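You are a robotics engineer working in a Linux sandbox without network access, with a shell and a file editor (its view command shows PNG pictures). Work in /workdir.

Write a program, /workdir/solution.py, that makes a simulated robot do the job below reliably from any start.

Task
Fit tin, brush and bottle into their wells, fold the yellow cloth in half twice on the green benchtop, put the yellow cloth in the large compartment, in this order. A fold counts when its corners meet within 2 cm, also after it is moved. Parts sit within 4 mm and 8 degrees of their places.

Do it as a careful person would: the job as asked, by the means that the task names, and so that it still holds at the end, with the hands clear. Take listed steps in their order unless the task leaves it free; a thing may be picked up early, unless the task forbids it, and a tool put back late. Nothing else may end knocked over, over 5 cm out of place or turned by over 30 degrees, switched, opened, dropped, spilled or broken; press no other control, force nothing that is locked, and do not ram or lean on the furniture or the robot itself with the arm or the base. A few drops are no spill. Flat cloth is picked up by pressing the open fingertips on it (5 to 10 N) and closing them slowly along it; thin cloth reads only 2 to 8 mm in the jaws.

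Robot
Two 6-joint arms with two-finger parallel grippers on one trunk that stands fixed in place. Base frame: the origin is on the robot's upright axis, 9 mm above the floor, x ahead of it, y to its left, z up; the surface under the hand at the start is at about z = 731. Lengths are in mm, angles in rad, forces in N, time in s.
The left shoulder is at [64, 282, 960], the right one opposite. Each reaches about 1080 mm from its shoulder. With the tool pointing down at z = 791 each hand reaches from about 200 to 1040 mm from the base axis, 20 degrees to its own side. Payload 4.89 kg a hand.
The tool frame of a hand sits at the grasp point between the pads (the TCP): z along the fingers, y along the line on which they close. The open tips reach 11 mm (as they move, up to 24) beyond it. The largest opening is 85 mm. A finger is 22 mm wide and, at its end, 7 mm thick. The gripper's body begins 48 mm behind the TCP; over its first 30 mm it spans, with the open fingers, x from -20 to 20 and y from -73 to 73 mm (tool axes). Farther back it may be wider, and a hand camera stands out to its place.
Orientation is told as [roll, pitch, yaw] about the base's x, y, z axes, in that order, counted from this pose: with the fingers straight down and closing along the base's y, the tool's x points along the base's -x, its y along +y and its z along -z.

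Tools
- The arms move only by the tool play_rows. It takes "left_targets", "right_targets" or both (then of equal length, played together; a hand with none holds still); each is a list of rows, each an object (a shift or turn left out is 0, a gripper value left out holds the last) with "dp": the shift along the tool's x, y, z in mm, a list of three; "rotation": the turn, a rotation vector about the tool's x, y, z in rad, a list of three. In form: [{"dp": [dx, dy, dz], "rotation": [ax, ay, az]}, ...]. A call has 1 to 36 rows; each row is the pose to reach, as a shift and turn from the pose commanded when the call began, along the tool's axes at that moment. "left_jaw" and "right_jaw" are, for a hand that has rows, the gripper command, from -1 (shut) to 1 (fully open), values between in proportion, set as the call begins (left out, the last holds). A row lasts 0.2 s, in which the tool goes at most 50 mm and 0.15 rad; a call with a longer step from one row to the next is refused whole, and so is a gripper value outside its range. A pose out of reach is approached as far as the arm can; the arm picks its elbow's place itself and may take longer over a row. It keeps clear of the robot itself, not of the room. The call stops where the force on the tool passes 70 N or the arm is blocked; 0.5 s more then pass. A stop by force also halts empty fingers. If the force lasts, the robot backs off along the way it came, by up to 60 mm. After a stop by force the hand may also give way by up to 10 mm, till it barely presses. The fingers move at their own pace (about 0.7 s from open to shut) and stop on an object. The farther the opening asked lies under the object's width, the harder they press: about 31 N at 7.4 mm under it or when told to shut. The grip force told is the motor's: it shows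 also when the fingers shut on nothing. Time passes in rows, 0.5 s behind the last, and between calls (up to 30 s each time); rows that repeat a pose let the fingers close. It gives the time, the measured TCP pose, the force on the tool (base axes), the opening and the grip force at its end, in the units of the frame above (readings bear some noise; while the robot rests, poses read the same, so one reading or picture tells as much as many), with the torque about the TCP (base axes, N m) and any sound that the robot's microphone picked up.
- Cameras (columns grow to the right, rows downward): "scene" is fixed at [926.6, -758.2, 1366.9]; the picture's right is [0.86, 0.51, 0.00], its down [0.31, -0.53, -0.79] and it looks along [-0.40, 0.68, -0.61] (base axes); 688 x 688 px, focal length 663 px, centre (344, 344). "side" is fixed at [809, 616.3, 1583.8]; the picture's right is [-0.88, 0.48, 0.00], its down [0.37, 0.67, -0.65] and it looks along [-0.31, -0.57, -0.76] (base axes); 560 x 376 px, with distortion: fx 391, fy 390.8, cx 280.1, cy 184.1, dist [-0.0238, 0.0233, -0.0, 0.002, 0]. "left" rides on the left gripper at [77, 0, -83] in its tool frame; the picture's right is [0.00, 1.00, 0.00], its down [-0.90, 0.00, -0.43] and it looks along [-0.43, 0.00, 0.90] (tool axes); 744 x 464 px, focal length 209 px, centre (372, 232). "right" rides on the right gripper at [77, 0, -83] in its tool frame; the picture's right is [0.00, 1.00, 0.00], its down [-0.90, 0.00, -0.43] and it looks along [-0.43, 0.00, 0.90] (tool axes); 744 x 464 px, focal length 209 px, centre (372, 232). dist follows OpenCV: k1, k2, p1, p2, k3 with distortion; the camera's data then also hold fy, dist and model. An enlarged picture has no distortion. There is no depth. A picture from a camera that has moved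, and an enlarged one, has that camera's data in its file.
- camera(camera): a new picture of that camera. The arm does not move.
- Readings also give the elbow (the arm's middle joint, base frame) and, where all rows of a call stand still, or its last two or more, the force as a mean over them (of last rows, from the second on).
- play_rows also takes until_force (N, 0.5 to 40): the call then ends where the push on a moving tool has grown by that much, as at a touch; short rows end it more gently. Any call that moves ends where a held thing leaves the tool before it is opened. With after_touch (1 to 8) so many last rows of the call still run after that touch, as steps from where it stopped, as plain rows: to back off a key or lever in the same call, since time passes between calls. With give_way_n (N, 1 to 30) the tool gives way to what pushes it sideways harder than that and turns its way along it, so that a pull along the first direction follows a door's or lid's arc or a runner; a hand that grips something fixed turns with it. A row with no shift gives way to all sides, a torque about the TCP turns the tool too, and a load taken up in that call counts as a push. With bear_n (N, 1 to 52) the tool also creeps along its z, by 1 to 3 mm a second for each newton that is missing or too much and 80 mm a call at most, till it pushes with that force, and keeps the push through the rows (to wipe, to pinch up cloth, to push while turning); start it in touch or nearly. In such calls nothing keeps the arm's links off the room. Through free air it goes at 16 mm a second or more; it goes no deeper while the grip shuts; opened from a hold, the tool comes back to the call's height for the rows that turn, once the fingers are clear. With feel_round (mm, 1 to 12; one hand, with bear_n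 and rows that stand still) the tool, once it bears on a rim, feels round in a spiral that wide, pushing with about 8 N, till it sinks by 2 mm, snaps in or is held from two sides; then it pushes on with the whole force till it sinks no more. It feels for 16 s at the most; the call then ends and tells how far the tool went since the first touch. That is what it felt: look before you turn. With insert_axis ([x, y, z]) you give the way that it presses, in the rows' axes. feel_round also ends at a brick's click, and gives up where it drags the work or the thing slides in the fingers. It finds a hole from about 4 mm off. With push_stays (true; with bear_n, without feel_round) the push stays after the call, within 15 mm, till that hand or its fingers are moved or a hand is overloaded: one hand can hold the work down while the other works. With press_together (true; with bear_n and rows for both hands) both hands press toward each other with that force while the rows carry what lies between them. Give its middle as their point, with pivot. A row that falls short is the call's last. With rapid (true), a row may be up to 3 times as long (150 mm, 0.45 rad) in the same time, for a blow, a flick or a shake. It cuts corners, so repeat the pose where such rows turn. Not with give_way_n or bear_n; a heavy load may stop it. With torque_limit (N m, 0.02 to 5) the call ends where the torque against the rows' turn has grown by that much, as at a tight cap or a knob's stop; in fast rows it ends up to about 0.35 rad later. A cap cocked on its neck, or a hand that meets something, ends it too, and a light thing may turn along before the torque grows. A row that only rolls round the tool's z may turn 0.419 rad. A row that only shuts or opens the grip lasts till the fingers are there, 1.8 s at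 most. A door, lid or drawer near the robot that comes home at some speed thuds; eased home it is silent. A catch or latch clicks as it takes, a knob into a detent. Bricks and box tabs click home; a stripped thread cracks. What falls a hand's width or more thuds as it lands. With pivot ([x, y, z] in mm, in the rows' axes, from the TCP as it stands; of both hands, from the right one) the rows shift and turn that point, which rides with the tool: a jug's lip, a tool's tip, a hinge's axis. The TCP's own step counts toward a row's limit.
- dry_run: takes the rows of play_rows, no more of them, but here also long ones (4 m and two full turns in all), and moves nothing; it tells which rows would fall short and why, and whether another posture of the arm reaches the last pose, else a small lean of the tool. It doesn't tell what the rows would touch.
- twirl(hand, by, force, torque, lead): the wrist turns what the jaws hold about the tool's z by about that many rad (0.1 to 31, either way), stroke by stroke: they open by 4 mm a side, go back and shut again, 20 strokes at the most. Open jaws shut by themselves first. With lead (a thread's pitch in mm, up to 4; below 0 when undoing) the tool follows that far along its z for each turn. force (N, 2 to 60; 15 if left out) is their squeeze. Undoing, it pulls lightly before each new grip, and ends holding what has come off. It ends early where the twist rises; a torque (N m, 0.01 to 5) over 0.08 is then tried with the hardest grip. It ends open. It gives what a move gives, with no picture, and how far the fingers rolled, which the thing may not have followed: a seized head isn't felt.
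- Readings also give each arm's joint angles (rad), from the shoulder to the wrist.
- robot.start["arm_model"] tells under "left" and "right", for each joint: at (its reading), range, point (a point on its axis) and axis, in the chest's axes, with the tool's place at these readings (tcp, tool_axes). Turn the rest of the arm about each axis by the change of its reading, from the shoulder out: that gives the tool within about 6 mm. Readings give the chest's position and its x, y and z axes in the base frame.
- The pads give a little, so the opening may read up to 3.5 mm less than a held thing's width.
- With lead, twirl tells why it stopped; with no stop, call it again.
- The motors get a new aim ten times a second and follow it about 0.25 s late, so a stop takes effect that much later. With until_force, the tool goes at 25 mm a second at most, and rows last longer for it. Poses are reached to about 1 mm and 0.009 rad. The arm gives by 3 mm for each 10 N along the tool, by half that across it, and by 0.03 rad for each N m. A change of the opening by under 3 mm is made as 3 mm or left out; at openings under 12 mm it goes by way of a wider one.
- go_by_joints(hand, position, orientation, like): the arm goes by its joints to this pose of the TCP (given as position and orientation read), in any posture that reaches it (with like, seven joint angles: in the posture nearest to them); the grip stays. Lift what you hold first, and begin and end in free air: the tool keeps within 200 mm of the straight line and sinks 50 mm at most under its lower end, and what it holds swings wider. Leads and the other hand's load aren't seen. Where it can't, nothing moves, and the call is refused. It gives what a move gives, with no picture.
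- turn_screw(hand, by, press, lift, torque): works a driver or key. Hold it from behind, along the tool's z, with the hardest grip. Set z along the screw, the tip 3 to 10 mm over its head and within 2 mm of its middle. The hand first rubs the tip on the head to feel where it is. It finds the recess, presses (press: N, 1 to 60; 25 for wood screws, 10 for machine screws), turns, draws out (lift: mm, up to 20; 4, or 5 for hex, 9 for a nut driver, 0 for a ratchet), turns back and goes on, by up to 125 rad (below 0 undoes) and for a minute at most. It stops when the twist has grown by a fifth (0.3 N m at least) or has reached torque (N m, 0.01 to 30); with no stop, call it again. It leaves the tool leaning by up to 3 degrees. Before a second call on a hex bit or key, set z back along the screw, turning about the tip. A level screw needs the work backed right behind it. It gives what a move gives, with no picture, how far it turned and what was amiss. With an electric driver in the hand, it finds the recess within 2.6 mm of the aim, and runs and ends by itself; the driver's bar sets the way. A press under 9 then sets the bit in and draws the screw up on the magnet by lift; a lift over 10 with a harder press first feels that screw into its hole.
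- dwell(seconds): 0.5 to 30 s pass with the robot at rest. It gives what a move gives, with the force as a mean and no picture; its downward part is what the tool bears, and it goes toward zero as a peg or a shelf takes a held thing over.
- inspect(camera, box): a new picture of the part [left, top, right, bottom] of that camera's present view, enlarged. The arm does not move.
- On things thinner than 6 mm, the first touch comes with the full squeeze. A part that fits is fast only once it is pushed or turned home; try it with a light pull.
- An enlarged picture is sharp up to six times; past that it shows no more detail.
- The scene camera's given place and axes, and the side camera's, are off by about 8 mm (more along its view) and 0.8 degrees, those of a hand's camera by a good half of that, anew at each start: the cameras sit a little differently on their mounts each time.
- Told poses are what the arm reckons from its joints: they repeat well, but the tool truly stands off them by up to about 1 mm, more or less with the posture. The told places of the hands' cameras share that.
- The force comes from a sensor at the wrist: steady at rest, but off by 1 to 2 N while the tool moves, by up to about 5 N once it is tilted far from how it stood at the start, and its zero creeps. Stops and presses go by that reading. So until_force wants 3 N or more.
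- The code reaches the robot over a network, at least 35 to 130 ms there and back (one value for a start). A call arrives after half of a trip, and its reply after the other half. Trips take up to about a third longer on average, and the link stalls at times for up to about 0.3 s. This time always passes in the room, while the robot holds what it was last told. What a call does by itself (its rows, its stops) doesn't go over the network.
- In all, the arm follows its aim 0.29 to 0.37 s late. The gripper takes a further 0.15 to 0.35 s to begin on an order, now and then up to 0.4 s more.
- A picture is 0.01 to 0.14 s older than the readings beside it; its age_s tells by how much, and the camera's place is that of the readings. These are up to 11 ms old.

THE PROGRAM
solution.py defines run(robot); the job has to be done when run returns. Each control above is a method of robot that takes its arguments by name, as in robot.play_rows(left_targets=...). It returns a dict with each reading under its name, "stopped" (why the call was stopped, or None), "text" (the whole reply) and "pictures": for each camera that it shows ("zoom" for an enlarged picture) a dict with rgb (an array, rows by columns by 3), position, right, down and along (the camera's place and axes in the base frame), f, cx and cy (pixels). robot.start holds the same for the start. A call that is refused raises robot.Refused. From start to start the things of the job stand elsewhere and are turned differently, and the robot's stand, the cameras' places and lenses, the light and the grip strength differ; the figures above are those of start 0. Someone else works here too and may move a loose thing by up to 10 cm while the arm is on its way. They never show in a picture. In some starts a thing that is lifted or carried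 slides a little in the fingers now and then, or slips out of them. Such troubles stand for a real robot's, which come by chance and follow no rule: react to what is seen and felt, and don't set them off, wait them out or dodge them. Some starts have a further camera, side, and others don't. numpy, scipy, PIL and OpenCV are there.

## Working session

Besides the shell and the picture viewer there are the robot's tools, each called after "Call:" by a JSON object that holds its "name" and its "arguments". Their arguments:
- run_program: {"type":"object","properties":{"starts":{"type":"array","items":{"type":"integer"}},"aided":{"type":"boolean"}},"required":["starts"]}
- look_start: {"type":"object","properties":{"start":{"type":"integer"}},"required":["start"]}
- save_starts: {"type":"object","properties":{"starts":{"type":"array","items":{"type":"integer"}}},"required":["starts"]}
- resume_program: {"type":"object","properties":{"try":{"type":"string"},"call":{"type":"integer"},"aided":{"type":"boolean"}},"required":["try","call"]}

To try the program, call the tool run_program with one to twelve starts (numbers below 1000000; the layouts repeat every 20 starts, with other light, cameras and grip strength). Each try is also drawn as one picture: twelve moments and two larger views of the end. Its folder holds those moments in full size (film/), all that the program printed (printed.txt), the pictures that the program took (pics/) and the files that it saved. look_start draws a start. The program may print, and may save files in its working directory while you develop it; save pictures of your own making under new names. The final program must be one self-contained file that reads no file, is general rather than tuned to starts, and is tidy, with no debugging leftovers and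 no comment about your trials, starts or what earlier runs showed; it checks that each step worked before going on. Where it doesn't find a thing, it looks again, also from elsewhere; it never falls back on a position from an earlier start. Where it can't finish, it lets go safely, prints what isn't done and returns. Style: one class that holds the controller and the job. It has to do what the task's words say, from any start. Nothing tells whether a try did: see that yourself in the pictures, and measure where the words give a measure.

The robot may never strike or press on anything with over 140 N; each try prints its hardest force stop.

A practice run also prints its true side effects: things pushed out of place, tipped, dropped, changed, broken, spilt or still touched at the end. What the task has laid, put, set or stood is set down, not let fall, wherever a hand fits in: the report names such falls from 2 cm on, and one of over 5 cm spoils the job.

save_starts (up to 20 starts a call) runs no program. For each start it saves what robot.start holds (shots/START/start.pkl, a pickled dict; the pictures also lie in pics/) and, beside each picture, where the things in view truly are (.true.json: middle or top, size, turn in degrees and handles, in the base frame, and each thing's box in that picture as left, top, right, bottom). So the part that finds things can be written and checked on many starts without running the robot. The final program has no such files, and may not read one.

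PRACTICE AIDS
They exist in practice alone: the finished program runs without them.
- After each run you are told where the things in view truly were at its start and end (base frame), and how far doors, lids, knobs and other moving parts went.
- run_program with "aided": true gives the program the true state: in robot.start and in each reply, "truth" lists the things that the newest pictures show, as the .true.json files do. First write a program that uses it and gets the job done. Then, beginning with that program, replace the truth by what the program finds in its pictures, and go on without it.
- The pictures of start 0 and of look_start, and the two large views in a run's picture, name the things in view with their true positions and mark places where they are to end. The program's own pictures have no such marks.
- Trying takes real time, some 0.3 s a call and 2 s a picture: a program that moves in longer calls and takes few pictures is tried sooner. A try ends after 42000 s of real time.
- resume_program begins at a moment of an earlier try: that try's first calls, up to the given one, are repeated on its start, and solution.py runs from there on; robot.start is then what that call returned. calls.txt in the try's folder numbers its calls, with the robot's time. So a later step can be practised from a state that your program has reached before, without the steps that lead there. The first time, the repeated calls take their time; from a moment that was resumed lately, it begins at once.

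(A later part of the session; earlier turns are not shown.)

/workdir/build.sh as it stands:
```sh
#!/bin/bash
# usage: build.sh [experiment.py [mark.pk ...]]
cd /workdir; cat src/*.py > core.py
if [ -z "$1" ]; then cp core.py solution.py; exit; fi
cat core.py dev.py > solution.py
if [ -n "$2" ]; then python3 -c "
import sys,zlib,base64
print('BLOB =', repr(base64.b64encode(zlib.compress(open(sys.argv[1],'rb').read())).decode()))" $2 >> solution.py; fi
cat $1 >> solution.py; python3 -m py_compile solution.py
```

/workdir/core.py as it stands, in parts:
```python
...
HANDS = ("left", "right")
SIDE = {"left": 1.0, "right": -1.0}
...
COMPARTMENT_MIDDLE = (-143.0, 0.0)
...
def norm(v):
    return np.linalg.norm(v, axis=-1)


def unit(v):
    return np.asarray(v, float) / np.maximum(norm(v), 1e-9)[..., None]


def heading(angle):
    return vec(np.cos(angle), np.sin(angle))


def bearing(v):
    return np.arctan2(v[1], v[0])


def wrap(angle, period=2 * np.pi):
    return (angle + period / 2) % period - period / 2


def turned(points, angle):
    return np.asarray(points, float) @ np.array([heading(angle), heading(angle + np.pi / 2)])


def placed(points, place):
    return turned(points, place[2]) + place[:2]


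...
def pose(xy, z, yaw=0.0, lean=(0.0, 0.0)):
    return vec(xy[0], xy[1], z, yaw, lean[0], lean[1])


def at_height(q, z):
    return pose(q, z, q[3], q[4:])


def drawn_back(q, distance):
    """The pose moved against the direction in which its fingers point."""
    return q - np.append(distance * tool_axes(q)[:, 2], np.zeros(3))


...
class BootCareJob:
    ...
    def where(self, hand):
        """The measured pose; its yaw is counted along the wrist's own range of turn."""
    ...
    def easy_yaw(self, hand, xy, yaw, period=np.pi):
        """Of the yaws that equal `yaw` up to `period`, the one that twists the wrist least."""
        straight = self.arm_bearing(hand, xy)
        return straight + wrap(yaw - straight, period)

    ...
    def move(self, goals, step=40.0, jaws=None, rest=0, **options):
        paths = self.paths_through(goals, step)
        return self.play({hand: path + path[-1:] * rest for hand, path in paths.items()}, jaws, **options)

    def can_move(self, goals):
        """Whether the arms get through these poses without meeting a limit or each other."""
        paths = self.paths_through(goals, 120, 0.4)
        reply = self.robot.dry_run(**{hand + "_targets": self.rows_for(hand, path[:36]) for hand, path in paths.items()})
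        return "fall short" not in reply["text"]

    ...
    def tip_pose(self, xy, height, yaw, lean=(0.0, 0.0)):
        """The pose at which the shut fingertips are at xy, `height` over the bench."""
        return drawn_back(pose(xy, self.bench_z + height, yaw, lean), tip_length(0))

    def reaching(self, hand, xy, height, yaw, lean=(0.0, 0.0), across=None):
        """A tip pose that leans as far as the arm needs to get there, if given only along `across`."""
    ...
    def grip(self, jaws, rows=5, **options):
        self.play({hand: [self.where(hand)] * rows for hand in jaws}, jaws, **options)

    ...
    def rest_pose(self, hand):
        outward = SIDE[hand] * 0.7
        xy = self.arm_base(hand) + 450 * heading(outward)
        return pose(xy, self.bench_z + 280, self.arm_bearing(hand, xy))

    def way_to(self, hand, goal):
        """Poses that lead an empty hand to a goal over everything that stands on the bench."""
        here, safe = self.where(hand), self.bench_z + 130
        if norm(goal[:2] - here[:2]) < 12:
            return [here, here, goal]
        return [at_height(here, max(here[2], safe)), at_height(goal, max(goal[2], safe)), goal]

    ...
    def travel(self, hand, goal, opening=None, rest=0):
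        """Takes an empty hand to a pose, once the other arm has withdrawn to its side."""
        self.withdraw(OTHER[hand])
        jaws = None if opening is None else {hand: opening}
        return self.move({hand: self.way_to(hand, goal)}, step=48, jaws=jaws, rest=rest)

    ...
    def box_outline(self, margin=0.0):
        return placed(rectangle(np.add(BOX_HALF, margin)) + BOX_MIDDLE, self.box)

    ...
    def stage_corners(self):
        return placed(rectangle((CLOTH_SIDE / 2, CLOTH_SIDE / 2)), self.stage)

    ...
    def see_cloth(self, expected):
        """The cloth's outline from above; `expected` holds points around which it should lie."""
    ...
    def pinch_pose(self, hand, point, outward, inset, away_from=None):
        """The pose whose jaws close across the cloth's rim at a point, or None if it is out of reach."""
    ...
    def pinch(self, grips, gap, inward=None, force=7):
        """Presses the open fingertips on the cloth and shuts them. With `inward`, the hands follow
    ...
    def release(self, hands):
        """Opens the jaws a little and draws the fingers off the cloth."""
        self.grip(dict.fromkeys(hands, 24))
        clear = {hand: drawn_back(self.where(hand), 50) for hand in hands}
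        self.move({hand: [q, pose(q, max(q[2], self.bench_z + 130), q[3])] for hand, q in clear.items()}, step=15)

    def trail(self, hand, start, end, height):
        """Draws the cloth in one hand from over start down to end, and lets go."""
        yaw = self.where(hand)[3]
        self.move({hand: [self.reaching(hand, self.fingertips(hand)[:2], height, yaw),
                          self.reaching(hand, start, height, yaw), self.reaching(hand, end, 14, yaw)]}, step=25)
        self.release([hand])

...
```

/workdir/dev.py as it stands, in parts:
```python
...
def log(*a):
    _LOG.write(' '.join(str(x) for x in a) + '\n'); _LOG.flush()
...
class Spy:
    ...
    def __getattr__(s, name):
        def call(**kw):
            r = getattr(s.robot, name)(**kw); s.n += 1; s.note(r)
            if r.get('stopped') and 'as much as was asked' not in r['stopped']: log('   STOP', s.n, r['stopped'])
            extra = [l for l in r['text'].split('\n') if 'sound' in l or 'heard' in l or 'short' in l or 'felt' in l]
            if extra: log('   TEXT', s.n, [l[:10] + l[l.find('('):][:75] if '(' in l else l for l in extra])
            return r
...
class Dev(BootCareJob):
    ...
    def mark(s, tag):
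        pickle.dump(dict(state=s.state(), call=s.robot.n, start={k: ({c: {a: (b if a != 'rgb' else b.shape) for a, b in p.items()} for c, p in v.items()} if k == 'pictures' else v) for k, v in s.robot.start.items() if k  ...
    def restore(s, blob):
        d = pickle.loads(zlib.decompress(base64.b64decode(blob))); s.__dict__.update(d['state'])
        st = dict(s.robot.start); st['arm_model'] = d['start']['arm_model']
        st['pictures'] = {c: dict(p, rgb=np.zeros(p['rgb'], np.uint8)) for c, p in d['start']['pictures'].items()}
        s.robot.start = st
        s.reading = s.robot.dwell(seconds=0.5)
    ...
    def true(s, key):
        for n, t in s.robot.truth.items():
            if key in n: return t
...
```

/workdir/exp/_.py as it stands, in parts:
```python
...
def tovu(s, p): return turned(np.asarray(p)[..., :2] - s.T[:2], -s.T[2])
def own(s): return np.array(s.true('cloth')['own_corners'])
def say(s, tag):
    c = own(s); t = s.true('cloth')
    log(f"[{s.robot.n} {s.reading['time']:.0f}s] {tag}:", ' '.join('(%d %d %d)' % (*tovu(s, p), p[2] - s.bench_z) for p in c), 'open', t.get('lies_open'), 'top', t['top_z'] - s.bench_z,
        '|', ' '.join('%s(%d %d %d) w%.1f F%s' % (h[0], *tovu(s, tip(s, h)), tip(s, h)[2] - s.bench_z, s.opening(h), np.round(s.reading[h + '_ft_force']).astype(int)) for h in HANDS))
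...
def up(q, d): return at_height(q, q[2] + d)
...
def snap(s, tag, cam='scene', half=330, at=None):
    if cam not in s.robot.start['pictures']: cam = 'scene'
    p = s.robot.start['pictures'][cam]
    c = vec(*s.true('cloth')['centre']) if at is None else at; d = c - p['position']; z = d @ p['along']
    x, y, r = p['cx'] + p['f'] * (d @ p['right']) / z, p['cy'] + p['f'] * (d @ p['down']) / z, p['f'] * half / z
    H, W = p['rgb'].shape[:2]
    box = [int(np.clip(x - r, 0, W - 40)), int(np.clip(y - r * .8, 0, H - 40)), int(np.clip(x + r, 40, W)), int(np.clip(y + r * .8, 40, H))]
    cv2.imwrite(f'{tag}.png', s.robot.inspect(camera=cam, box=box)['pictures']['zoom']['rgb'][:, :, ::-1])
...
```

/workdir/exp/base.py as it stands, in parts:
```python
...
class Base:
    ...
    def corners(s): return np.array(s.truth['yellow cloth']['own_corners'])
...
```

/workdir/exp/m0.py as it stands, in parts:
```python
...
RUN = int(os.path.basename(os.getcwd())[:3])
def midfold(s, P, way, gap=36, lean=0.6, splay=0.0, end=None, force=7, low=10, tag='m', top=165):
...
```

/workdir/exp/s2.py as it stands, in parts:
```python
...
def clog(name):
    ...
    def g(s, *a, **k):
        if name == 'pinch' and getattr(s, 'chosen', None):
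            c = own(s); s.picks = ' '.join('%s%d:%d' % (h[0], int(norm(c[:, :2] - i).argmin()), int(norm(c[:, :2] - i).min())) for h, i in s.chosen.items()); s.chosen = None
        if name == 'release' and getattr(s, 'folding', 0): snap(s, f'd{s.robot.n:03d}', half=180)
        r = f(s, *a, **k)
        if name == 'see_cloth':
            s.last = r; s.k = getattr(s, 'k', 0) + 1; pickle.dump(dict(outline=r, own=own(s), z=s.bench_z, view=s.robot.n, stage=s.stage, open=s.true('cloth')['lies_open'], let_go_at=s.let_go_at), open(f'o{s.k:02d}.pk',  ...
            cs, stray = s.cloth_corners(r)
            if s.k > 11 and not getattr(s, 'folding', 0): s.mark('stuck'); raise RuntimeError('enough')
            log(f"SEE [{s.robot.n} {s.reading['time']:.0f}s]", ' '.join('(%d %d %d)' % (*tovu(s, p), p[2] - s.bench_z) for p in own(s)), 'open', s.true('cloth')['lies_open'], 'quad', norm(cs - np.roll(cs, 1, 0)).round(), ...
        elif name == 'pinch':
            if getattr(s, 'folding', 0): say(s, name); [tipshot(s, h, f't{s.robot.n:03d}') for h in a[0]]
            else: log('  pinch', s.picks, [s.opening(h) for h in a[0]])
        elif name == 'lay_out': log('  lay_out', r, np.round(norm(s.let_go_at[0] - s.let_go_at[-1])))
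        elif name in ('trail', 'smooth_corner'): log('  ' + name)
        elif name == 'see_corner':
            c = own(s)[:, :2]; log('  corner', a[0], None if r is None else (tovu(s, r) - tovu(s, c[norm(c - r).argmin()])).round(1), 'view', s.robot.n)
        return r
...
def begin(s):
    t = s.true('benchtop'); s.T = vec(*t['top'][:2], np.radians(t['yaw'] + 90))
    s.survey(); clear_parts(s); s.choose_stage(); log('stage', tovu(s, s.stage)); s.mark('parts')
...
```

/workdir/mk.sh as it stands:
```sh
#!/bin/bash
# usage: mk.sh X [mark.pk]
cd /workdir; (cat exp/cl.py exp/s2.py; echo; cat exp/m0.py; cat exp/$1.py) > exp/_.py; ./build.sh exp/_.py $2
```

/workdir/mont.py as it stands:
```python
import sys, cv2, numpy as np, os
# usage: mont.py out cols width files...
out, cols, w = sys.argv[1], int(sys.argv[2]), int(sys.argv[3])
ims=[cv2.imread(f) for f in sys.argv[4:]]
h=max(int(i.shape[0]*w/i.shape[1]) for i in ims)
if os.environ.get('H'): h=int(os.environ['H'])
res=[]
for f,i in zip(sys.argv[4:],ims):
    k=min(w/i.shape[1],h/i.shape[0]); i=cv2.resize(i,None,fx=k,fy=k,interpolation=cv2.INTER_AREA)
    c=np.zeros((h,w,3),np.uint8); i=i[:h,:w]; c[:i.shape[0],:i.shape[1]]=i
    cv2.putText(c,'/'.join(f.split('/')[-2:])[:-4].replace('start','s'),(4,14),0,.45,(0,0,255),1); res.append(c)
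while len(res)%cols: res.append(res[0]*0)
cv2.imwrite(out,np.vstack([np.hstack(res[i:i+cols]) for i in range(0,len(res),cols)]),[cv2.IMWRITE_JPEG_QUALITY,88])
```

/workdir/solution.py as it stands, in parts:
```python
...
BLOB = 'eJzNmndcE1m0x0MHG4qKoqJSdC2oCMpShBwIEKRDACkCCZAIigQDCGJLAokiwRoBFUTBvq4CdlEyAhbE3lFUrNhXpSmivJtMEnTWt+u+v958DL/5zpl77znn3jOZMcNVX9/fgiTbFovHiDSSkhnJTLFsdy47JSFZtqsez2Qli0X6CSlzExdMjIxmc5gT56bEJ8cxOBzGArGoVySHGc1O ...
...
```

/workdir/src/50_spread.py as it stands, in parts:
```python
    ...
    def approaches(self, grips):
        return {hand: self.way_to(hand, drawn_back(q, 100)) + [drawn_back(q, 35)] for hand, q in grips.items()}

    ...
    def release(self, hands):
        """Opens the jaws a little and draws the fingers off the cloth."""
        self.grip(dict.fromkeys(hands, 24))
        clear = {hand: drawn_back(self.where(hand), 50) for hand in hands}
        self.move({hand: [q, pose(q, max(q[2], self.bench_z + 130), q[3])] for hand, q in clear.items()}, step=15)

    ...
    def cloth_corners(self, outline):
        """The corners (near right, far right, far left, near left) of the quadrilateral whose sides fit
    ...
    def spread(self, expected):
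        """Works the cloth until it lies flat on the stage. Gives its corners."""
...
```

View /workdir/view/m.jpg

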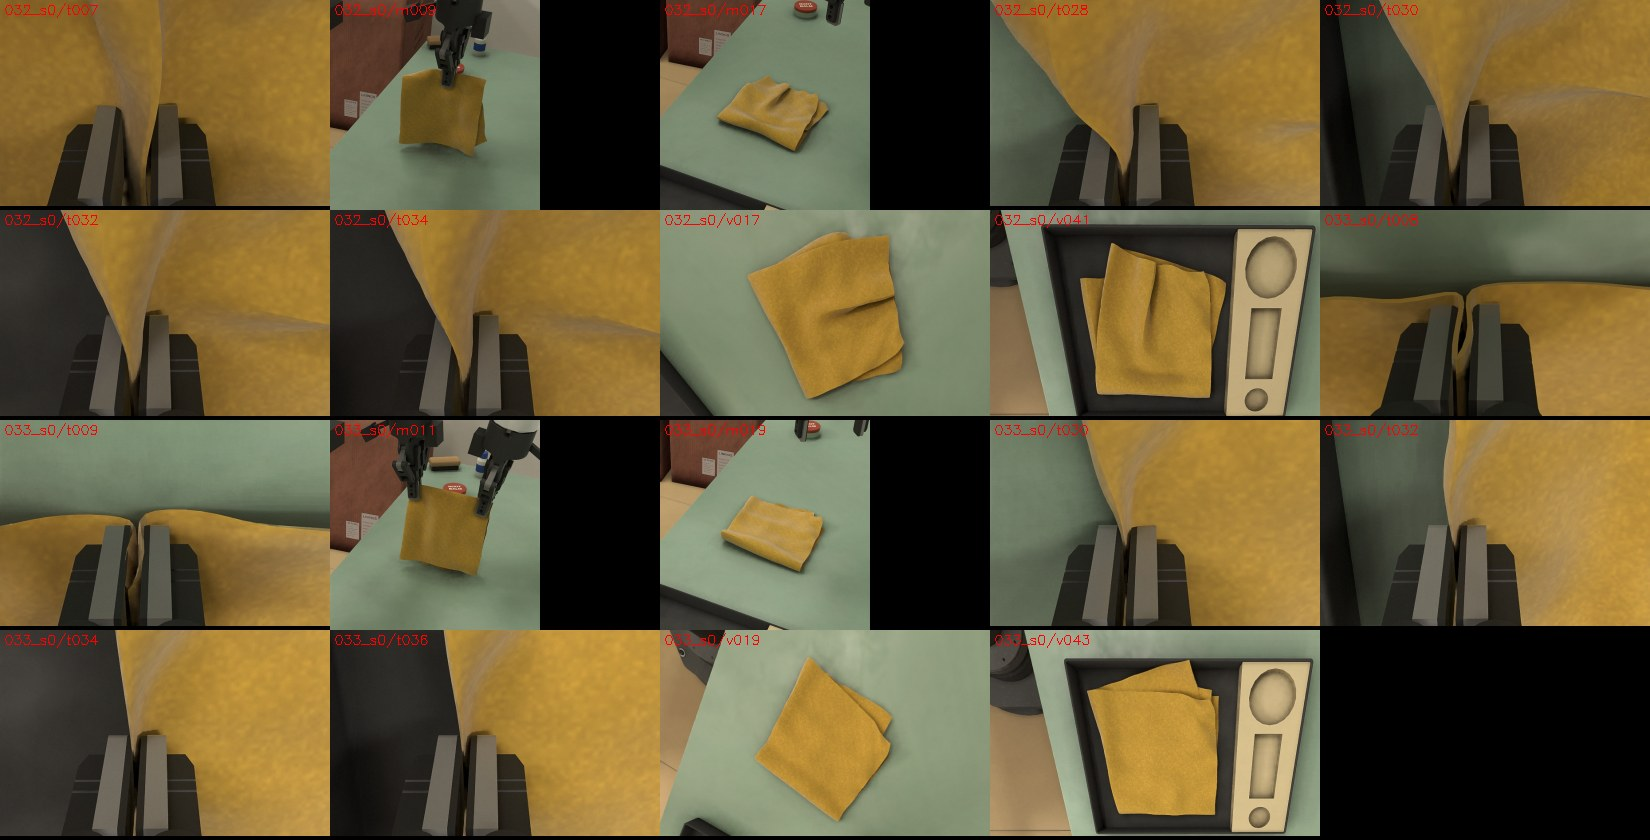

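```bash
cd /workdir && for R in runs/02[345]_start0; do cut -c1-200 $R/log.txt | sed 's/l(-36[^r]*//' | grep -v -e patted -e pressed -e MARK -e END -e True; done; H=520 python3 mont.py view/m.jpg 2 820 runs/027_start0/v052.png runs/023_start0/v029.png
```

```text
{'low': 14}
   TEXT 3 ['right hand(row 12: the arm would meet the other arm; short by 6.0 mm and 0.017 rad; a']
   TEXT 4 ['right hand(row 16: the arm would meet the other arm; short by 85.0 mm and 0.0 rad; an']
   TEXT 5 ['right hand(row 17: the arm would meet the other arm; short by 20.0 mm and 0.0 rad; an']
   splay 0.30000000000000004
[16 811s] pinch: (-293 -79 29) (-278 193 5) (-285 197 9) (-286 -80 7) open 0.48 top 29.799999999999955 | l(-158 -82 3) w2.9 F[ 0 -1  7] r(-279 -78 2) w3.2 F[ 1 -2  7]
[19 817s] down: (-281 174 38) (-280 202 8) (-287 198 9) (-275 172 16) open 0.25 top 38.799999999999955 | l(-150 172 10) w2.9 F[1 0 0] r(-269 173 11) w3.2 F[ 0 -1  3]
SEE [29 836s] (-275 235 11) (-277 228 8) (-283 225 8) (-268 222 23) open 0.26 quad [160. 161. 153. 157.] stray 8 [0. 2. 3. 8.] [7, 8, 14, 19, 19, 22]
[6, 8, 11, 14, 14, 19]
[43 870s] pinch: (-282 237 7) (-284 233 5) (-290 230 5) (-278 232 17) open 0.23 top 26.799999999999955 | r(-224 109 2) w10.4 F[-1 -3  8]
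SEE [52 889s] (-267 -257 12) (-272 -247 8) (-277 -249 9) (-260 -259 21) open 0.26 quad [157. 160. 162. 168.] stray 9 [-1.  3.  9.  4.] [5, 11, 12, 13, 21, 23]
{'low': 15, 'lean': 0.45, 'sweep': False}
   TEXT 3 ['right hand(row 12: the arm would meet the other arm; short by 7.0 mm and 0.017 rad; a']
   TEXT 4 ['right hand(row 16: the arm would meet the other arm; short by 85.0 mm and 0.0 rad; an']
   TEXT 5 ['right hand(row 17: the arm would meet the other arm; short by 21.0 mm and 0.0 rad; an']
   TEXT 6 ['right hand(row 20: the arm would meet the other arm; short by 41.0 mm and 0.14 rad; a']
   TEXT 7 ['left hand (row 13: joint 3 at its end (1 is at the shoulder); short by 33.0 mm and 0.']
   TEXT 8 ['left hand (row 13: joint 3 at its end (1 is at the shoulder); short by 33.0 mm and 0.']
   TEXT 9 ['left hand (row 13: joint 3 at its end (1 is at the shoulder); short by 33.0 mm and 0.']
   TEXT 10 ['left hand (row 13: joint 3 at its end (1 is at the shoulder); short by 33.0 mm and 0.']
   TEXT 11 ['left hand (row 13: joint 3 at its end (1 is at the shoulder); short by 35.0 mm and 0.']
   splay 0.8
   TEXT 13 ['left hand (row 1: joint 3 at its end (1 is at the shoulder); short by 11.0 mm and 0.0']
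[21 814s] pinch: (-297 -80 27) (-276 193 5) (-283 197 9) (-289 -80 3) open 0.48 top 29.799999999999955 | l(-157 -82 5) w0.0 F[2 0 8] r(-280 -78 2) w2.9 F[ 0 -1  7]
SEE [30 830s] (-296 -103 20) (-276 193 5) (-283 197 9) (-291 -96 0) open 0.5 quad [314. 156. 311. 153.] stray 8 [1. 8. 3. 5.] [9, 22, 291, 294, 298, 301]
[12, 22, 291, 297, 298, 304]
[44 864s] pinch: (-261 -99 37) (-276 194 3) (-285 200 6) (-279 -92 1) open 0.46 top 37.799999999999955 | l(-358 740 256) w0.0 F[1 0 0] r(-219 -72 2) w2.9 F[ 1 -2  7]
SEE [54 883s] (-260 -414 9) (-290 -123 1) (-293 -102 6) (-224 -341 4) open 0.47 quad [323. 152. 290. 160.] stray 22 [22. -1.  3.  9.] [21, 82, 228, 248, 293, 314]
{'low': 14, 'insets': (12, 38)}
   TEXT 20 ['left hand (row 12: the arm would meet the other arm; short by 11.0 mm and 0.052 rad; ', 'right hand(row 12: the arm would meet the other arm; short by 9.0 mm and 0.017 rad; a']
   TEXT 21 ['left hand (row 14: the arm would meet the other arm; short by 15.0 mm and 0.0 rad; an', 'right hand(row 15: the arm would meet the other arm; short by 29.0 mm and 0.07 rad; a']
   TEXT 22 ['right hand(row 16: the arm would meet the other arm; short by 30.0 mm and 0.0 rad; an']
   TEXT 23 ['left hand (row 13: joint 3 at its end (1 is at the shoulder); short by 4.0 mm and 0.0', 'right hand(row 19: the arm would meet the other arm; short by 23.0 mm and 0.0 rad; an']
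   TEXT 24 ['left hand (row 13: joint 3 at its end (1 is at the shoulder); short by 35.0 mm and 0.']
   TEXT 25 ['left hand (row 13: joint 3 at its end (1 is at the shoulder); short by 37.0 mm and 0.']
   TEXT 26 ['left hand (row 13: joint 3 at its end (1 is at the shoulder); short by 36.0 mm and 0.']
   TEXT 27 ['left hand (row 13: joint 3 at its end (1 is at the shoulder); short by 36.0 mm and 0.']
   TEXT 28 ['left hand (row 13: joint 3 at its end (1 is at the shoulder); short by 38.0 mm and 0.']
   splay 0.8
   TEXT 30 ['left hand (row 1: joint 3 at its end (1 is at the shoulder); short by 14.0 mm and 0.0']
[38 867s] pinch: (-293 -84 28) (-275 193 5) (-282 197 9) (-299 -78 1) open 0.47 top 28.799999999999955 | l(-153 -81 5) w0.0 F[4 0 8] r(-260 -79 3) w6.5 F[ 1 -3  7]
SEE [47 884s] (-304 -108 9) (-275 193 5) (-282 197 9) (-304 -94 0) open 0.5 quad [311. 152. 313. 155.] stray 9 [-0.  9.  5.  5.] [9, 16, 290, 293, 303, 306]
[6, 16, 294, 296, 307, 309]
[61 918s] pinch: (-278 -72 50) (-279 198 5) (-285 200 5) (-298 -90 14) open 0.46 top 50.799999999999955 | r(-225 -72 1) w2.9 F[ 0 -2  6]
SEE [71 937s] (-268 -413 13) (-277 -116 1) (-279 -102 6) (-270 -380 3) open 0.49 quad [312. 154. 302. 157.] stray 17 [17. 13.  4.  4.] [15, 35, 263, 278, 297, 311]
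```

View /workdir/view/m.jpg

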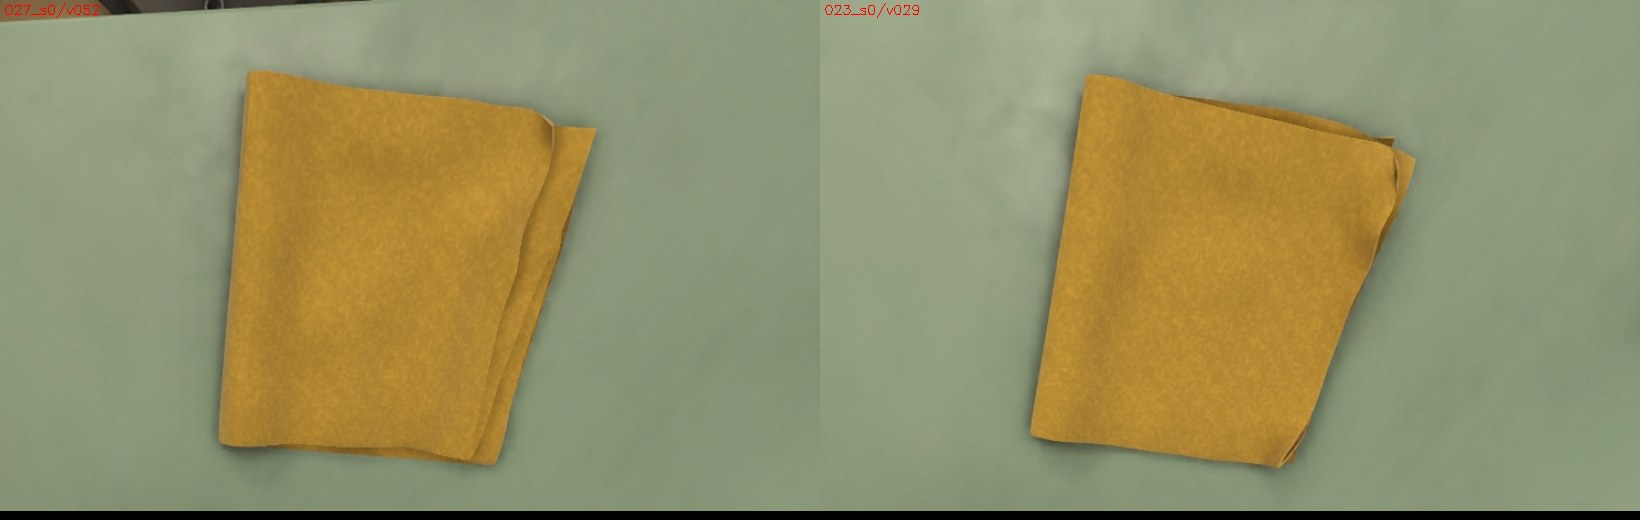

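```bash
cd /workdir && cat >> exp/m0.py <<'EOF'
def reopen(s, corners):
    out = unit(corners[2] - corners[0]); h = 'left'
    s.chosen = None
    if s.pinch({h: s.pinch_pose(h, corners[2], out, 50)}, 36, None, 6):
        s.trail(h, placed((0, -160), s.stage), placed((0, 200), s.stage), 380)
    else: s.release([h])
EOF
cat > exp/m4.py <<'EOF'
@guarded
def run(s):
    s.restore(BLOB); s.folding = 1; c = s.corners
    way = unit(c[0] + c[1] - c[2] - c[3]); far = turned(way, np.pi / 2); hem = (c[1] + c[2]) / 2; spine = (c[0] + c[3]) / 2
    c = midfold(s, dict(left=hem - 14 * far, right=spine + 14 * far), way, gap=64 if RUN == 34 else 34, force=21, splay=0.15, lean=0.0, low=12)
    s.mark('twice')
    if RUN == 35: reopen(s, c); s.see_cloth(s.stage_corners())
EOF
./mk.sh m4 runs/028_start0/mark_once.pk
```

```text
(no output)
```

Call:
{"name": "resume_program", "arguments": {"try": "028_start0", "call": 279, "aided": true}}

```text
start 0: the program ran to its end; ended at 837 s after 20 calls; force stops 0; side effects: none; picture: runs/034_start0/film.png
truly, at the start (base frame, mm): red balm tin middle [557.0, 405.0, 743.0], turned 30.0 degrees; boot brush middle [581.0, 296.0, 745.0], turned 75.0 degrees; small oil bottle middle [532.0, 163.0, 764.0], turned -27.0 degrees; yellow cloth middle [764.0, 230.0, 752.0], its own corners [[713.0, 371.0, 736.0], [737.0, 219.0, 731.0], [889.0, 146.0, 731.0], [675.0, 188.0, 731.0]], 28% lying open; green benchtop top [816.0, -4.0, 731.0], turned -86.0 degrees; large compartment top [644.0, -351.0, 735.0], turned -86.0 degrees; black care box middle [684.0, -348.0, 746.0], turned -86.0 degrees
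truly, at the end (base frame, mm): red balm tin middle [557.0, 405.0, 743.0], turned 30.0 degrees; boot brush middle [476.0, 543.0, 745.0], turned 35.0 degrees; small oil bottle middle [576.0, 549.0, 764.0], turned 20.0 degrees; yellow cloth middle [648.0, -5.0, 736.0], its own corners [[729.0, 45.0, 733.0], [713.0, 69.0, 750.0], [710.0, 88.0, 736.0], [717.0, 64.0, 731.0]], 27% lying open; green benchtop top [816.0, -4.0, 731.0], turned -86.0 degrees; large compartment top [644.0, -351.0, 735.0], turned -86.0 degrees; black care box middle [684.0, -348.0, 746.0], turned -86.0 degrees
```

Call:
{"name": "resume_program", "arguments": {"try": "028_start0", "call": 279, "aided": true}}

```text
start 0: the program ran to its end; ended at 874 s after 33 calls; force stops 0; side effects: none; picture: runs/035_start0/film.png
truly, at the start (base frame, mm): red balm tin middle [557.0, 405.0, 743.0], turned 30.0 degrees; boot brush middle [581.0, 296.0, 745.0], turned 75.0 degrees; small oil bottle middle [532.0, 163.0, 764.0], turned -27.0 degrees; yellow cloth middle [764.0, 230.0, 752.0], its own corners [[713.0, 371.0, 736.0], [737.0, 219.0, 731.0], [889.0, 146.0, 731.0], [675.0, 188.0, 731.0]], 28% lying open; green benchtop top [816.0, -4.0, 731.0], turned -86.0 degrees; large compartment top [644.0, -351.0, 735.0], turned -86.0 degrees; black care box middle [684.0, -348.0, 746.0], turned -86.0 degrees
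truly, at the end (base frame, mm): red balm tin middle [557.0, 405.0, 743.0], turned 30.0 degrees; boot brush middle [476.0, 543.0, 745.0], turned 35.0 degrees; small oil bottle middle [576.0, 549.0, 764.0], turned 20.0 degrees; yellow cloth middle [636.0, 61.0, 738.0], its own corners [[661.0, 58.0, 732.0], [662.0, 236.0, 745.0], [596.0, 108.0, 731.0], [640.0, -83.0, 735.0]], 66% lying open; green benchtop top [816.0, -4.0, 731.0], turned -86.0 degrees; large compartment top [644.0, -351.0, 735.0], turned -86.0 degrees
```

```bash
cd /workdir && F=""; for R in runs/03[45]_start0; do cut -c1-200 $R/log.txt | sed 's/l(-36[^r]*//'; F="$F $(ls $R/[tm]0*.png | sort -t/ -k3.2) $(ls $R/v*.png | sed -n '2~2p')"; done; H=210 python3 mont.py view/m.jpg 5 330 $F
```

```text
feasible True
[8 815s] pinch: (-98 -95 6) (-94 160 11) (-94 168 0) (-105 -91 5) open 0.42 top 35.799999999999955 | l(-102 35 2) w12.4 F[ 0  3 22] r(-230 42 2) w4.9 F[ 0 -2 21]
[11 819s] hang: (-93 105 14) (-100 135 23) (-106 128 0) (-97 117 17) open 0.08 top 169.79999999999995 | l(-101 110 139) w12.4 F[1 0 0] r(-231 116 139) w4.3 F[ 0 -1  1]
[13 823s] laid: (-84 56 1) (-97 81 18) (-99 99 4) (-93 75 0) open 0.23 top 42.799999999999955 | l(-106 -40 11) w12.4 F[0 1 1] r(-236 -32 12) w4.3 F[ 0 -1  2]
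SEE [19 837s] (-83 54 1) (-97 80 18) (-99 99 4) (-94 74 0) open 0.27 quad [155. 162. 185. 155.] stray 16 [-1.  4. 16.  1.] [20, 23, 24, 25, 33, 47]
MARK twice call 20
END 836.6 real 107.5081114768982 cpu 0.743501949
feasible True
[8 815s] pinch: (-100 -106 6) (-94 172 14) (-98 183 0) (-107 -102 5) open 0.46 top 18.799999999999955 | l(-102 35 2) w3.2 F[-1  4 23] r(-231 43 2) w3.6 F[ 0  1 21]
[11 819s] hang: (-93 101 11) (-100 132 21) (-120 137 0) (-197 72 6) open 0.13 top 170.79999999999995 | l(-101 109 154) w2.9 F[0 0 0] r(-231 115 155) w2.3 F[ 0 -1  1]
[13 823s] laid: (-88 69 2) (-105 95 17) (-130 117 0) (-196 68 0) open 0.28 top 41.799999999999955 | l(-107 -39 12) w2.9 F[1 1 0] r(-236 -32 14) w2.9 F[-1  1  7]
SEE [19 840s] (-87 70 1) (-103 98 12) (-128 119 0) (-196 68 0) open 0.29 quad [115. 181. 205. 175.] stray 39 [-7. 21. 24. 10.] [34, 35, 64, 84, 99, 109]
MARK twice call 20
[24 855s] pinch: (-87 70 2) (-117 94 1) (-116 108 7) (-185 76 0) open 0.28 top 47.799999999999955 | l(-134 90 2) w3.6 F[0 0 6] r(-460 -674 258) w23.6 F[ 0 -1  2]
  trail
SEE [33 874s] (-150 72 0) (-136 250 13) (-211 127 0) (-181 -66 3) open 0.66 quad [324. 245. 277. 231.] stray 60  [82, 143, 145, 178, 196, 320]
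END 873.7 real 193.95210695266724 cpu 1.064599973
```

View /workdir/view/m.jpg

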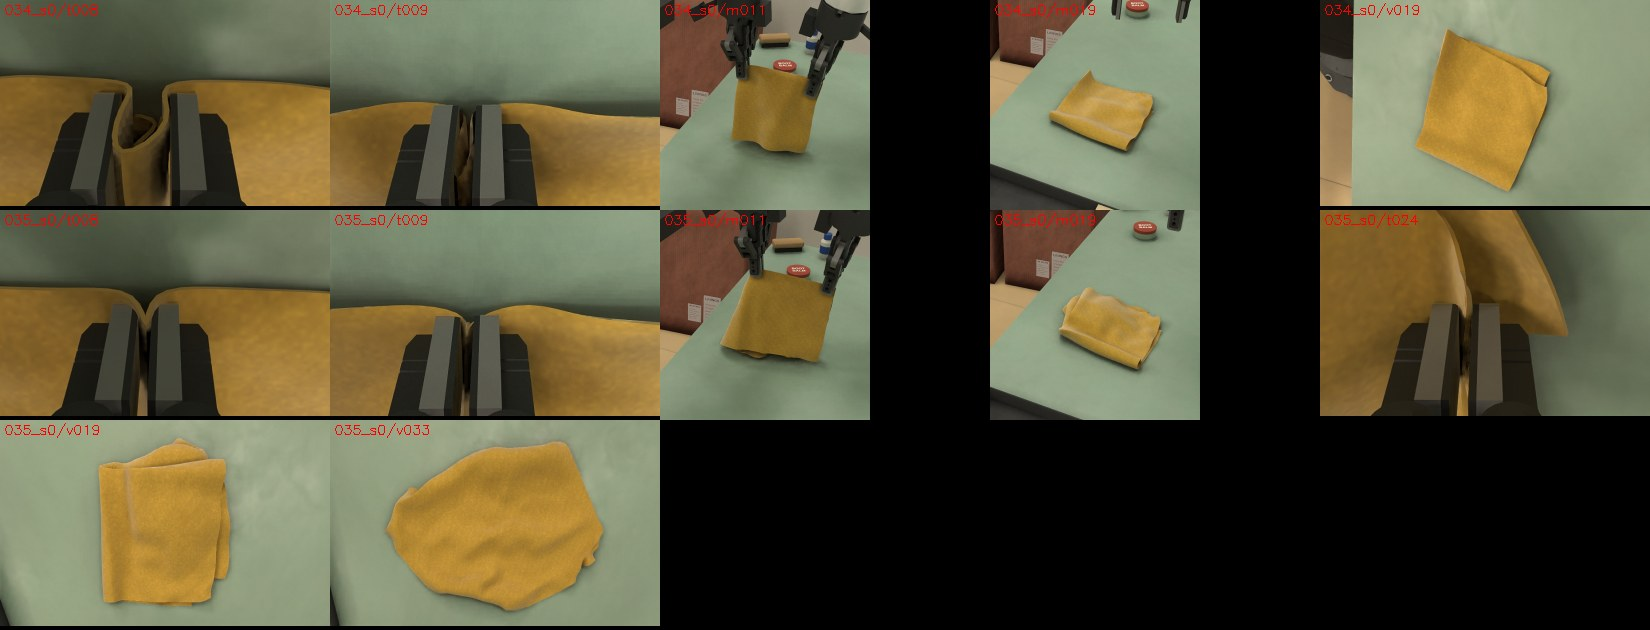

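```bash
cd /workdir && python3 - <<'EOF'
p='exp/s2.py'; s=open(p).read()
s=s.replace("open(f'o{s.k:02d}.pk', 'wb')","open(f'o{s.robot.n:03d}.pk', 'wb')")
s=s.replace("        if name == 'release' and getattr(s, 'folding', 0): snap(s, f'd{s.robot.n:03d}', half=180)\n","")
open(p,'w').write(s)
p='dev.py'; s=open(p).read()
s=s.replace("            if extra: log(","            if extra and name != 'dry_run': log(")
open(p,'w').write(s)
p='src/50_spread.py'; s=open(p).read()
s=s.replace('''        self.move({hand: [q, pose(q, max(q[2], self.bench_z + 130), q[3])] for hand, q in clear.items()}, step=15)''','''        self.move({hand: [q, at_height(q, max(q[2], self.bench_z + 130))] for hand, q in clear.items()}, step=15)''')
open(p,'w').write(s)
EOF
cat > exp/m0.py <<'EOF'
import os
RUN = int(os.path.basename(os.getcwd())[:3]); START = int(os.path.basename(os.getcwd()).split('start')[1])
def rel(s, tag):
    c = own(s); p = np.column_stack([tovu(s, c), c[:, 2] - s.bench_z])[s.order]; p[:, :2] -= p[0, :2]
    log('REL', tag, ' '.join('(%d %d %d)' % tuple(x.round()) for x in p), 'xy %d' % norm(p[:, None, :2] - p[None, :, :2]).max(), '3d %d' % norm(p[:, None] - p[None]).max())
def apart(s):
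    s.move({h: s.way_to(h, s.rest_pose(h)) for h in HANDS}, step=48)
def quadof(s):
    apart(s); s.corners, _ = s.cloth_corners(s.see_cloth(np.array(s.true('cloth')['corners'])[:, :2])); return s.corners
def fold1(s, c, gap=36, inset=40):
    way = unit(c[0] + c[3] - c[1] - c[2]); left = turned(way, -np.pi / 2)
    o = own(s)[:, :2]; s.order = [int(norm(o - c[i]).argmin()) for i in (3, 2, 1, 0)]
    P = dict(left=(c[2] + c[3]) / 2, right=(c[0] + c[1]) / 2); left = unit(P['left'] - P['right']); P = {h: P[h] - SIDE[h] * inset * left for h in HANDS}; w = norm(P['left'] - P['right'])
    G = {h: s.tip_pose(P[h], 0, bearing(left) - np.pi / 2 - SIDE[h] * np.pi / 2) for h in HANDS}; apart(s)
    for lean in (0.9, 0.7, 0.5, 0.3, 0):
        paths = {h: [up(G[h], 90)] + [s.reaching(h, placed((x - 70, SIDE[h] * w / 2), s.stage), z, s.stage[2] - SIDE[h] * np.pi / 2, k * lean * heading(s.stage[2])) for x, z, k in ((150, 165, 0), (140, 148, 0), (100, 110, 0.1), (30, 30, 0.9), (0, 12, 1))] for h in HANDS}
        if s.can_move({h: s.approaches(G)[h] + paths[h] + [drawn_back(paths[h][-1], 50)] for h in HANDS}): break
    s.pinch(G, gap); s.move(paths, step=15, rest=1); s.release(HANDS); log('lean', lean); rel(s, 'fold1')
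def fold2(s, c, insets, end_lean, press=False, beyond=4, gap=40, depth=31, tilt=0.08):
    carried, targets = c[[1, 0]], c[[2, 3]]; way = unit((targets - carried).sum(0)); near = turned(way, np.pi / 2); apart(s)
    def paths_for(hands, splays, lean):
        paths = {}
        for hand, corner, target, inward, inset, splay in zip(hands, carried, targets, (near, -near), insets, splays):
            if inset is None: continue
            start = corner + inset * inward + depth * way; end = target + inset * inward + (beyond - depth) * way
            yaw = s.easy_yaw(hand, (start + end) / 2, bearing(inward), 2 * np.pi); apex = 0.42 * norm(end - start)
            arc = ((0.03, 25, 0), (0.3, 0.85 * apex, 0), (0.5, apex, 0), (0.7, 0.75 * apex, 0.5), (0.9, 38, 1), (1, 20, 1))
            paths[hand] = [s.reaching(hand, start - gap / 2 * way, 0, yaw, splay * inward + tilt * way, across=near)] + [s.reaching(hand, start + k * (end - start), z, yaw, splay * inward - l * lean * way) for k, z, l in arc]
            paths[hand].append(drawn_back(paths[hand][-1], 50) if lean else s.reaching(hand, end + (depth + 5) * way, 9, yaw, splay * inward))
        return paths
    def options():
        for lean in (end_lean, 0.6, 0.45, 0) if end_lean else (0,):
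            if None in insets:
                for hands in (HANDS, HANDS[::-1]): yield hands, (0, 0), lean
            else:
                for splay in (0.3, 0.4, 0.5, 0.6)[int(sum(insets) > 40):]:
                    for share in (0.5, 0.2, 0.8):
                        for hands in (HANDS, HANDS[::-1]): yield hands, (splay * share, splay * (1 - share)), lean
    for o in options():
        paths = paths_for(*o); G = {h: p[0] for h, p in paths.items()}
        if s.can_move({h: s.approaches(G)[h] + p for h, p in paths.items()}): break
    else: raise RuntimeError('no plan')
    log('plan', o); s.pinch(G, gap, way); rel(s, 'pinch2')
    s.move({h: p[1:-1] for h, p in paths.items()}, step=15, rest=1); say(s, 'down'); rel(s, 'down')
    if o[2]: s.release(list(G))
    else:
        s.grip(dict.fromkeys(G, 20)); s.move({h: p[-1] for h, p in paths.items()}, step=5)
        if press: s.grip(dict.fromkeys(G, 20), rows=6, bear_n=6)
        s.move({h: at_height(s.where(h), s.bench_z + 130) for h in G}, step=15)
    rel(s, 'fold2')
def dpat(s, corner, out, force=8):
    h = 'left'; yaw = s.easy_yaw(h, corner, bearing(out) + np.pi / 2)
    s.travel(h, s.tip_pose(corner - 45 * out, 32, yaw), 0)
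    s.move({h: [s.tip_pose(corner - 35 * out, 20, yaw), s.tip_pose(corner - 10 * out, 11, yaw)]}, step=5)
    s.grip({h: 0}, rows=7, bear_n=force); s.move({h: s.tip_pose(corner - 10 * out, 60, yaw)}, step=12, rest=1); rel(s, 'patted')
def stow2(s, corners, gap=36, depth=24, tilt=0.12, force=7):
    spine, leftward = (corners[0] + corners[1]) / 2, unit(corners[2] + corners[3] - corners[0] - corners[1])
    yaw = s.easy_yaw("right", spine, bearing(leftward) + np.pi / 2)
    s.pinch({"right": s.reaching("right", spine + (depth - gap / 2) * leftward, 0, yaw, tilt * leftward)}, gap, leftward, force)
    middle, inward = placed(COMPARTMENT_MIDDLE, s.box), heading(s.box[2] - np.pi / 2)
    turn = wrap(bearing(-inward) - bearing(leftward))
    path = [s.tip_pose(spine, 25, yaw)] + [s.tip_pose(middle + along * inward, height, yaw + turn) for along, height in ((-150, 48), (-40, 48), (10, 30), (90 - depth, 18))]
    s.move({"right": path}, step=15, rest=1); s.release(["right"]); rel(s, 'stowed'); s.see_cloth(s.box_outline())
def reopen(s, corners):
    out = unit(corners[2] - corners[0]); h = 'left'; s.chosen = None
    if s.pinch({h: s.pinch_pose(h, corners[3], unit(corners[3] - corners[1]), 55)}, 36, None, 6):
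        s.trail(h, placed((30, -160), s.stage), placed((30, 200), s.stage), 380)
    else: s.release([h])
EOF
cat > exp/b2.py <<'EOF'
VAR = [dict(insets=(12, 14), end_lean=0, press=True), dict(insets=(10, 42), end_lean=0), dict(insets=(None, 48), end_lean=0.85), dict(insets=(10, 42), end_lean=0.8)]
@guarded
def run(s):
    s.restore(BLOB) if 'BLOB' in globals() else begin(s)
    expected = s.heap; t0 = s.reading['time']
    for cycle in range(5):
        s.folding = 0; s.k = 0
        if cycle or 'BLOB' not in globals(): s.corners = s.spread(expected)
        s.mark(f'flat{cycle}'); s.folding = 1
        fold1(s, s.corners); c = quadof(s); s.mark(f'once{cycle}')
        v = (START + cycle + 3) % len(VAR); log('VARIANT', v)
        fold2(s, c, **VAR[v]); c = quadof(s); dpat(s, c[3], unit(c[3] - c[1])); s.mark(f'twice{cycle}')
        if s.reading['time'] > 1050 or 'BLOB' in globals(): break
        reopen(s, c); expected = s.stage_corners()
    stow2(s, c)
EOF
./mk.sh b2 runs/020_start0/mark_flat.pk
```

```text
(no output)
```

Call:
{"name": "resume_program", "arguments": {"try": "020_start0", "call": 259, "aided": true}}

```text
start 0: the program ran to its end; ended at 892 s after 60 calls; force stops 0; side effects: none; picture: runs/036_start0/film.png
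truly, at the start (base frame, mm): red balm tin middle [557.0, 405.0, 743.0], turned 30.0 degrees; boot brush middle [581.0, 296.0, 745.0], turned 75.0 degrees; small oil bottle middle [532.0, 163.0, 764.0], turned -27.0 degrees; yellow cloth middle [764.0, 230.0, 752.0], its own corners [[713.0, 371.0, 736.0], [737.0, 219.0, 731.0], [889.0, 146.0, 731.0], [675.0, 188.0, 731.0]], 28% lying open; green benchtop top [816.0, -4.0, 731.0], turned -86.0 degrees; large compartment top [644.0, -351.0, 735.0], turned -86.0 degrees; black care box middle [684.0, -348.0, 746.0], turned -86.0 degrees
truly, at the end (base frame, mm): red balm tin middle [557.0, 405.0, 743.0], turned 30.0 degrees; boot brush middle [476.0, 543.0, 745.0], turned 35.0 degrees; small oil bottle middle [576.0, 549.0, 764.0], turned 20.0 degrees; yellow cloth middle [643.0, -354.0, 739.0], its own corners [[718.0, -287.0, 745.0], [709.0, -267.0, 749.0], [713.0, -265.0, 735.0], [618.0, -370.0, 743.0]], 28% lying open; green benchtop top [816.0, -4.0, 731.0], turned -86.0 degrees; large compartment top [644.0, -351.0, 735.0], turned -86.0 degrees; black care box middle [684.0, -348.0, 746.0], turned -86.0 degrees
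```

```bash
cd /workdir && F=""; for R in runs/036_start0; do cut -c1-200 $R/log.txt | sed 's/l(-36[^r]*//'; F="$F $(ls $R/[tm]0*.png | sort -t/ -k3.2) $(ls $R/v*.png | sed -n '2~2p')"; done; H=210 python3 mont.py view/m.jpg 4 330 $F
```

```text
MARK flat0 call 1
[7 764s] pinch: (-24 -125 0) (-21 185 8) (-287 192 9) (-298 -110 6) open 0.89 top 20.799999999999955 | l(-151 153 1) w2.3 F[0 0 7] r(-160 -77 1) w2.0 F[-2 -1  8]
lean 0.9
REL fold1 (0 0 0) (14 -4 13) (23 -310 8) (17 -309 6) xy 311 3d 311
SEE [16 789s] (-92 -115 7) (-101 190 12) (-115 194 0) (-98 -114 5) open 0.52 quad [320. 160. 315. 151.] stray 7 [1. 3. 7. 7.] [6, 19, 305, 307, 310, 311]
MARK once0 call 16
VARIANT 3
plan (('right', 'left'), (0.2, 0.2), 0.8)
[29 816s] pinch: (-95 -88 12) (-105 190 12) (-115 194 0) (-102 -99 0) open 0.47 top 22.799999999999955 | l(-208 -87 3) w7.6 F[ 0 -2  6] r(-99 -87 2) w1.6 F[-1 -2  7]
REL pinch2 (0 0 0) (10 -4 13) (20 -283 13) (14 -294 1) xy 293 3d 293
[32 823s] down: (-105 175 29) (-102 190 15) (-110 196 0) (-212 99 12) open 0.26 top 33.799999999999955 | l(-204 175 17) w6.8 F[-1 -1 -2] r(-105 170 19) w1.6 F[-1 -1  1]
REL down (0 0 0) (8 -6 16) (5 -20 30) (-102 -97 13) xy 142 3d 142
REL fold2 (0 0 0) (7 -3 12) (13 -12 12) (-101 -90 6) xy 138 3d 138
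SEE [39 842s] (-94 184 11) (-100 192 11) (-107 195 0) (-208 105 5) open 0.26 quad [155. 159. 162. 155.] stray 8 [1. 4. 8. 1.] [11, 14, 21, 135, 138, 138]
REL patted (0 0 0) (7 -3 12) (13 -12 11) (-102 -90 5) xy 138 3d 138
MARK twice0 call 43
[53 875s] pinch: (-95 188 11) (-101 196 14) (-105 199 0) (-208 107 4) open 0.25 top 30.799999999999955 | l(-359 741 255) w0.0 F[1 0 0] r(-184 72 3) w5.2 F[ 0 -3  7]
REL stowed (0 0 4) (-4 -2 18) (3 -22 14) (-102 -98 12) xy 141 3d 141
SEE [60 892s] (-117 -275 13) (-125 -254 17) (-120 -253 3) (-223 -351 11) open 0.28 quad [174. 159. 168. 159.] stray 7 [2. 6. 7. 1.] [15, 22, 25, 130, 138, 142]
END 892.0 real 365.0497260093689 cpu 1.371108532
```

View /workdir/view/m.jpg

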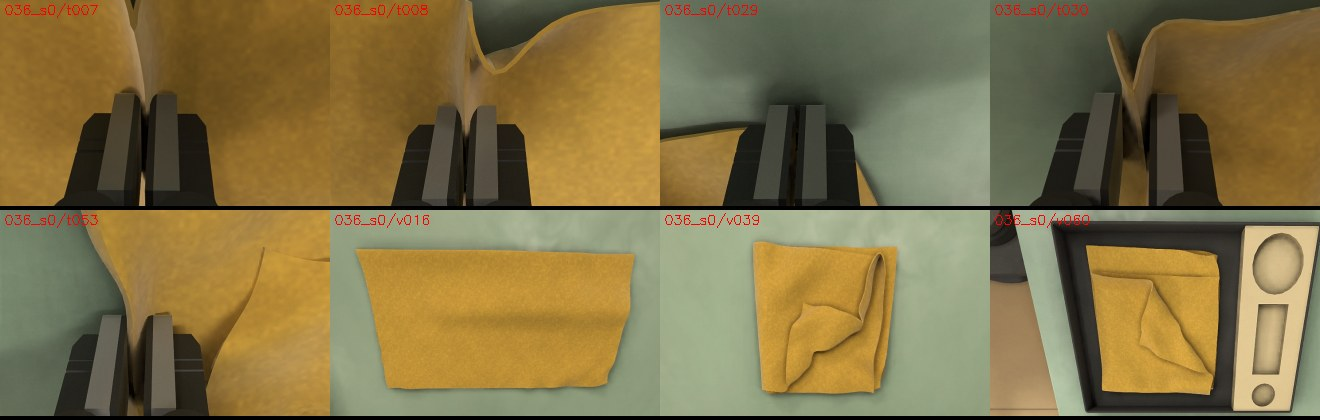

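```bash
cd /workdir && python3 - <<'EOF'
p='exp/b2.py'; s=open(p).read()
s=s.replace("insets=(12, 14)","insets=(20, 12)").replace("insets=(10, 42)","insets=(46, 11)").replace("insets=(None, 48)","insets=(52, None)").replace("dpat(s, c[3], unit(c[3] - c[1]))","dpat(s, c[2], unit(c[2] - c[0]))")
open(p,'w').write(s)
p='exp/m0.py'; s=open(p).read()
s=s.replace("s.pinch_pose(h, corners[3], unit(corners[3] - corners[1]), 55)","s.pinch_pose(h, corners[2], out, 50)")
open(p,'w').write(s)
EOF
./mk.sh b2
```

```text
(no output)
```

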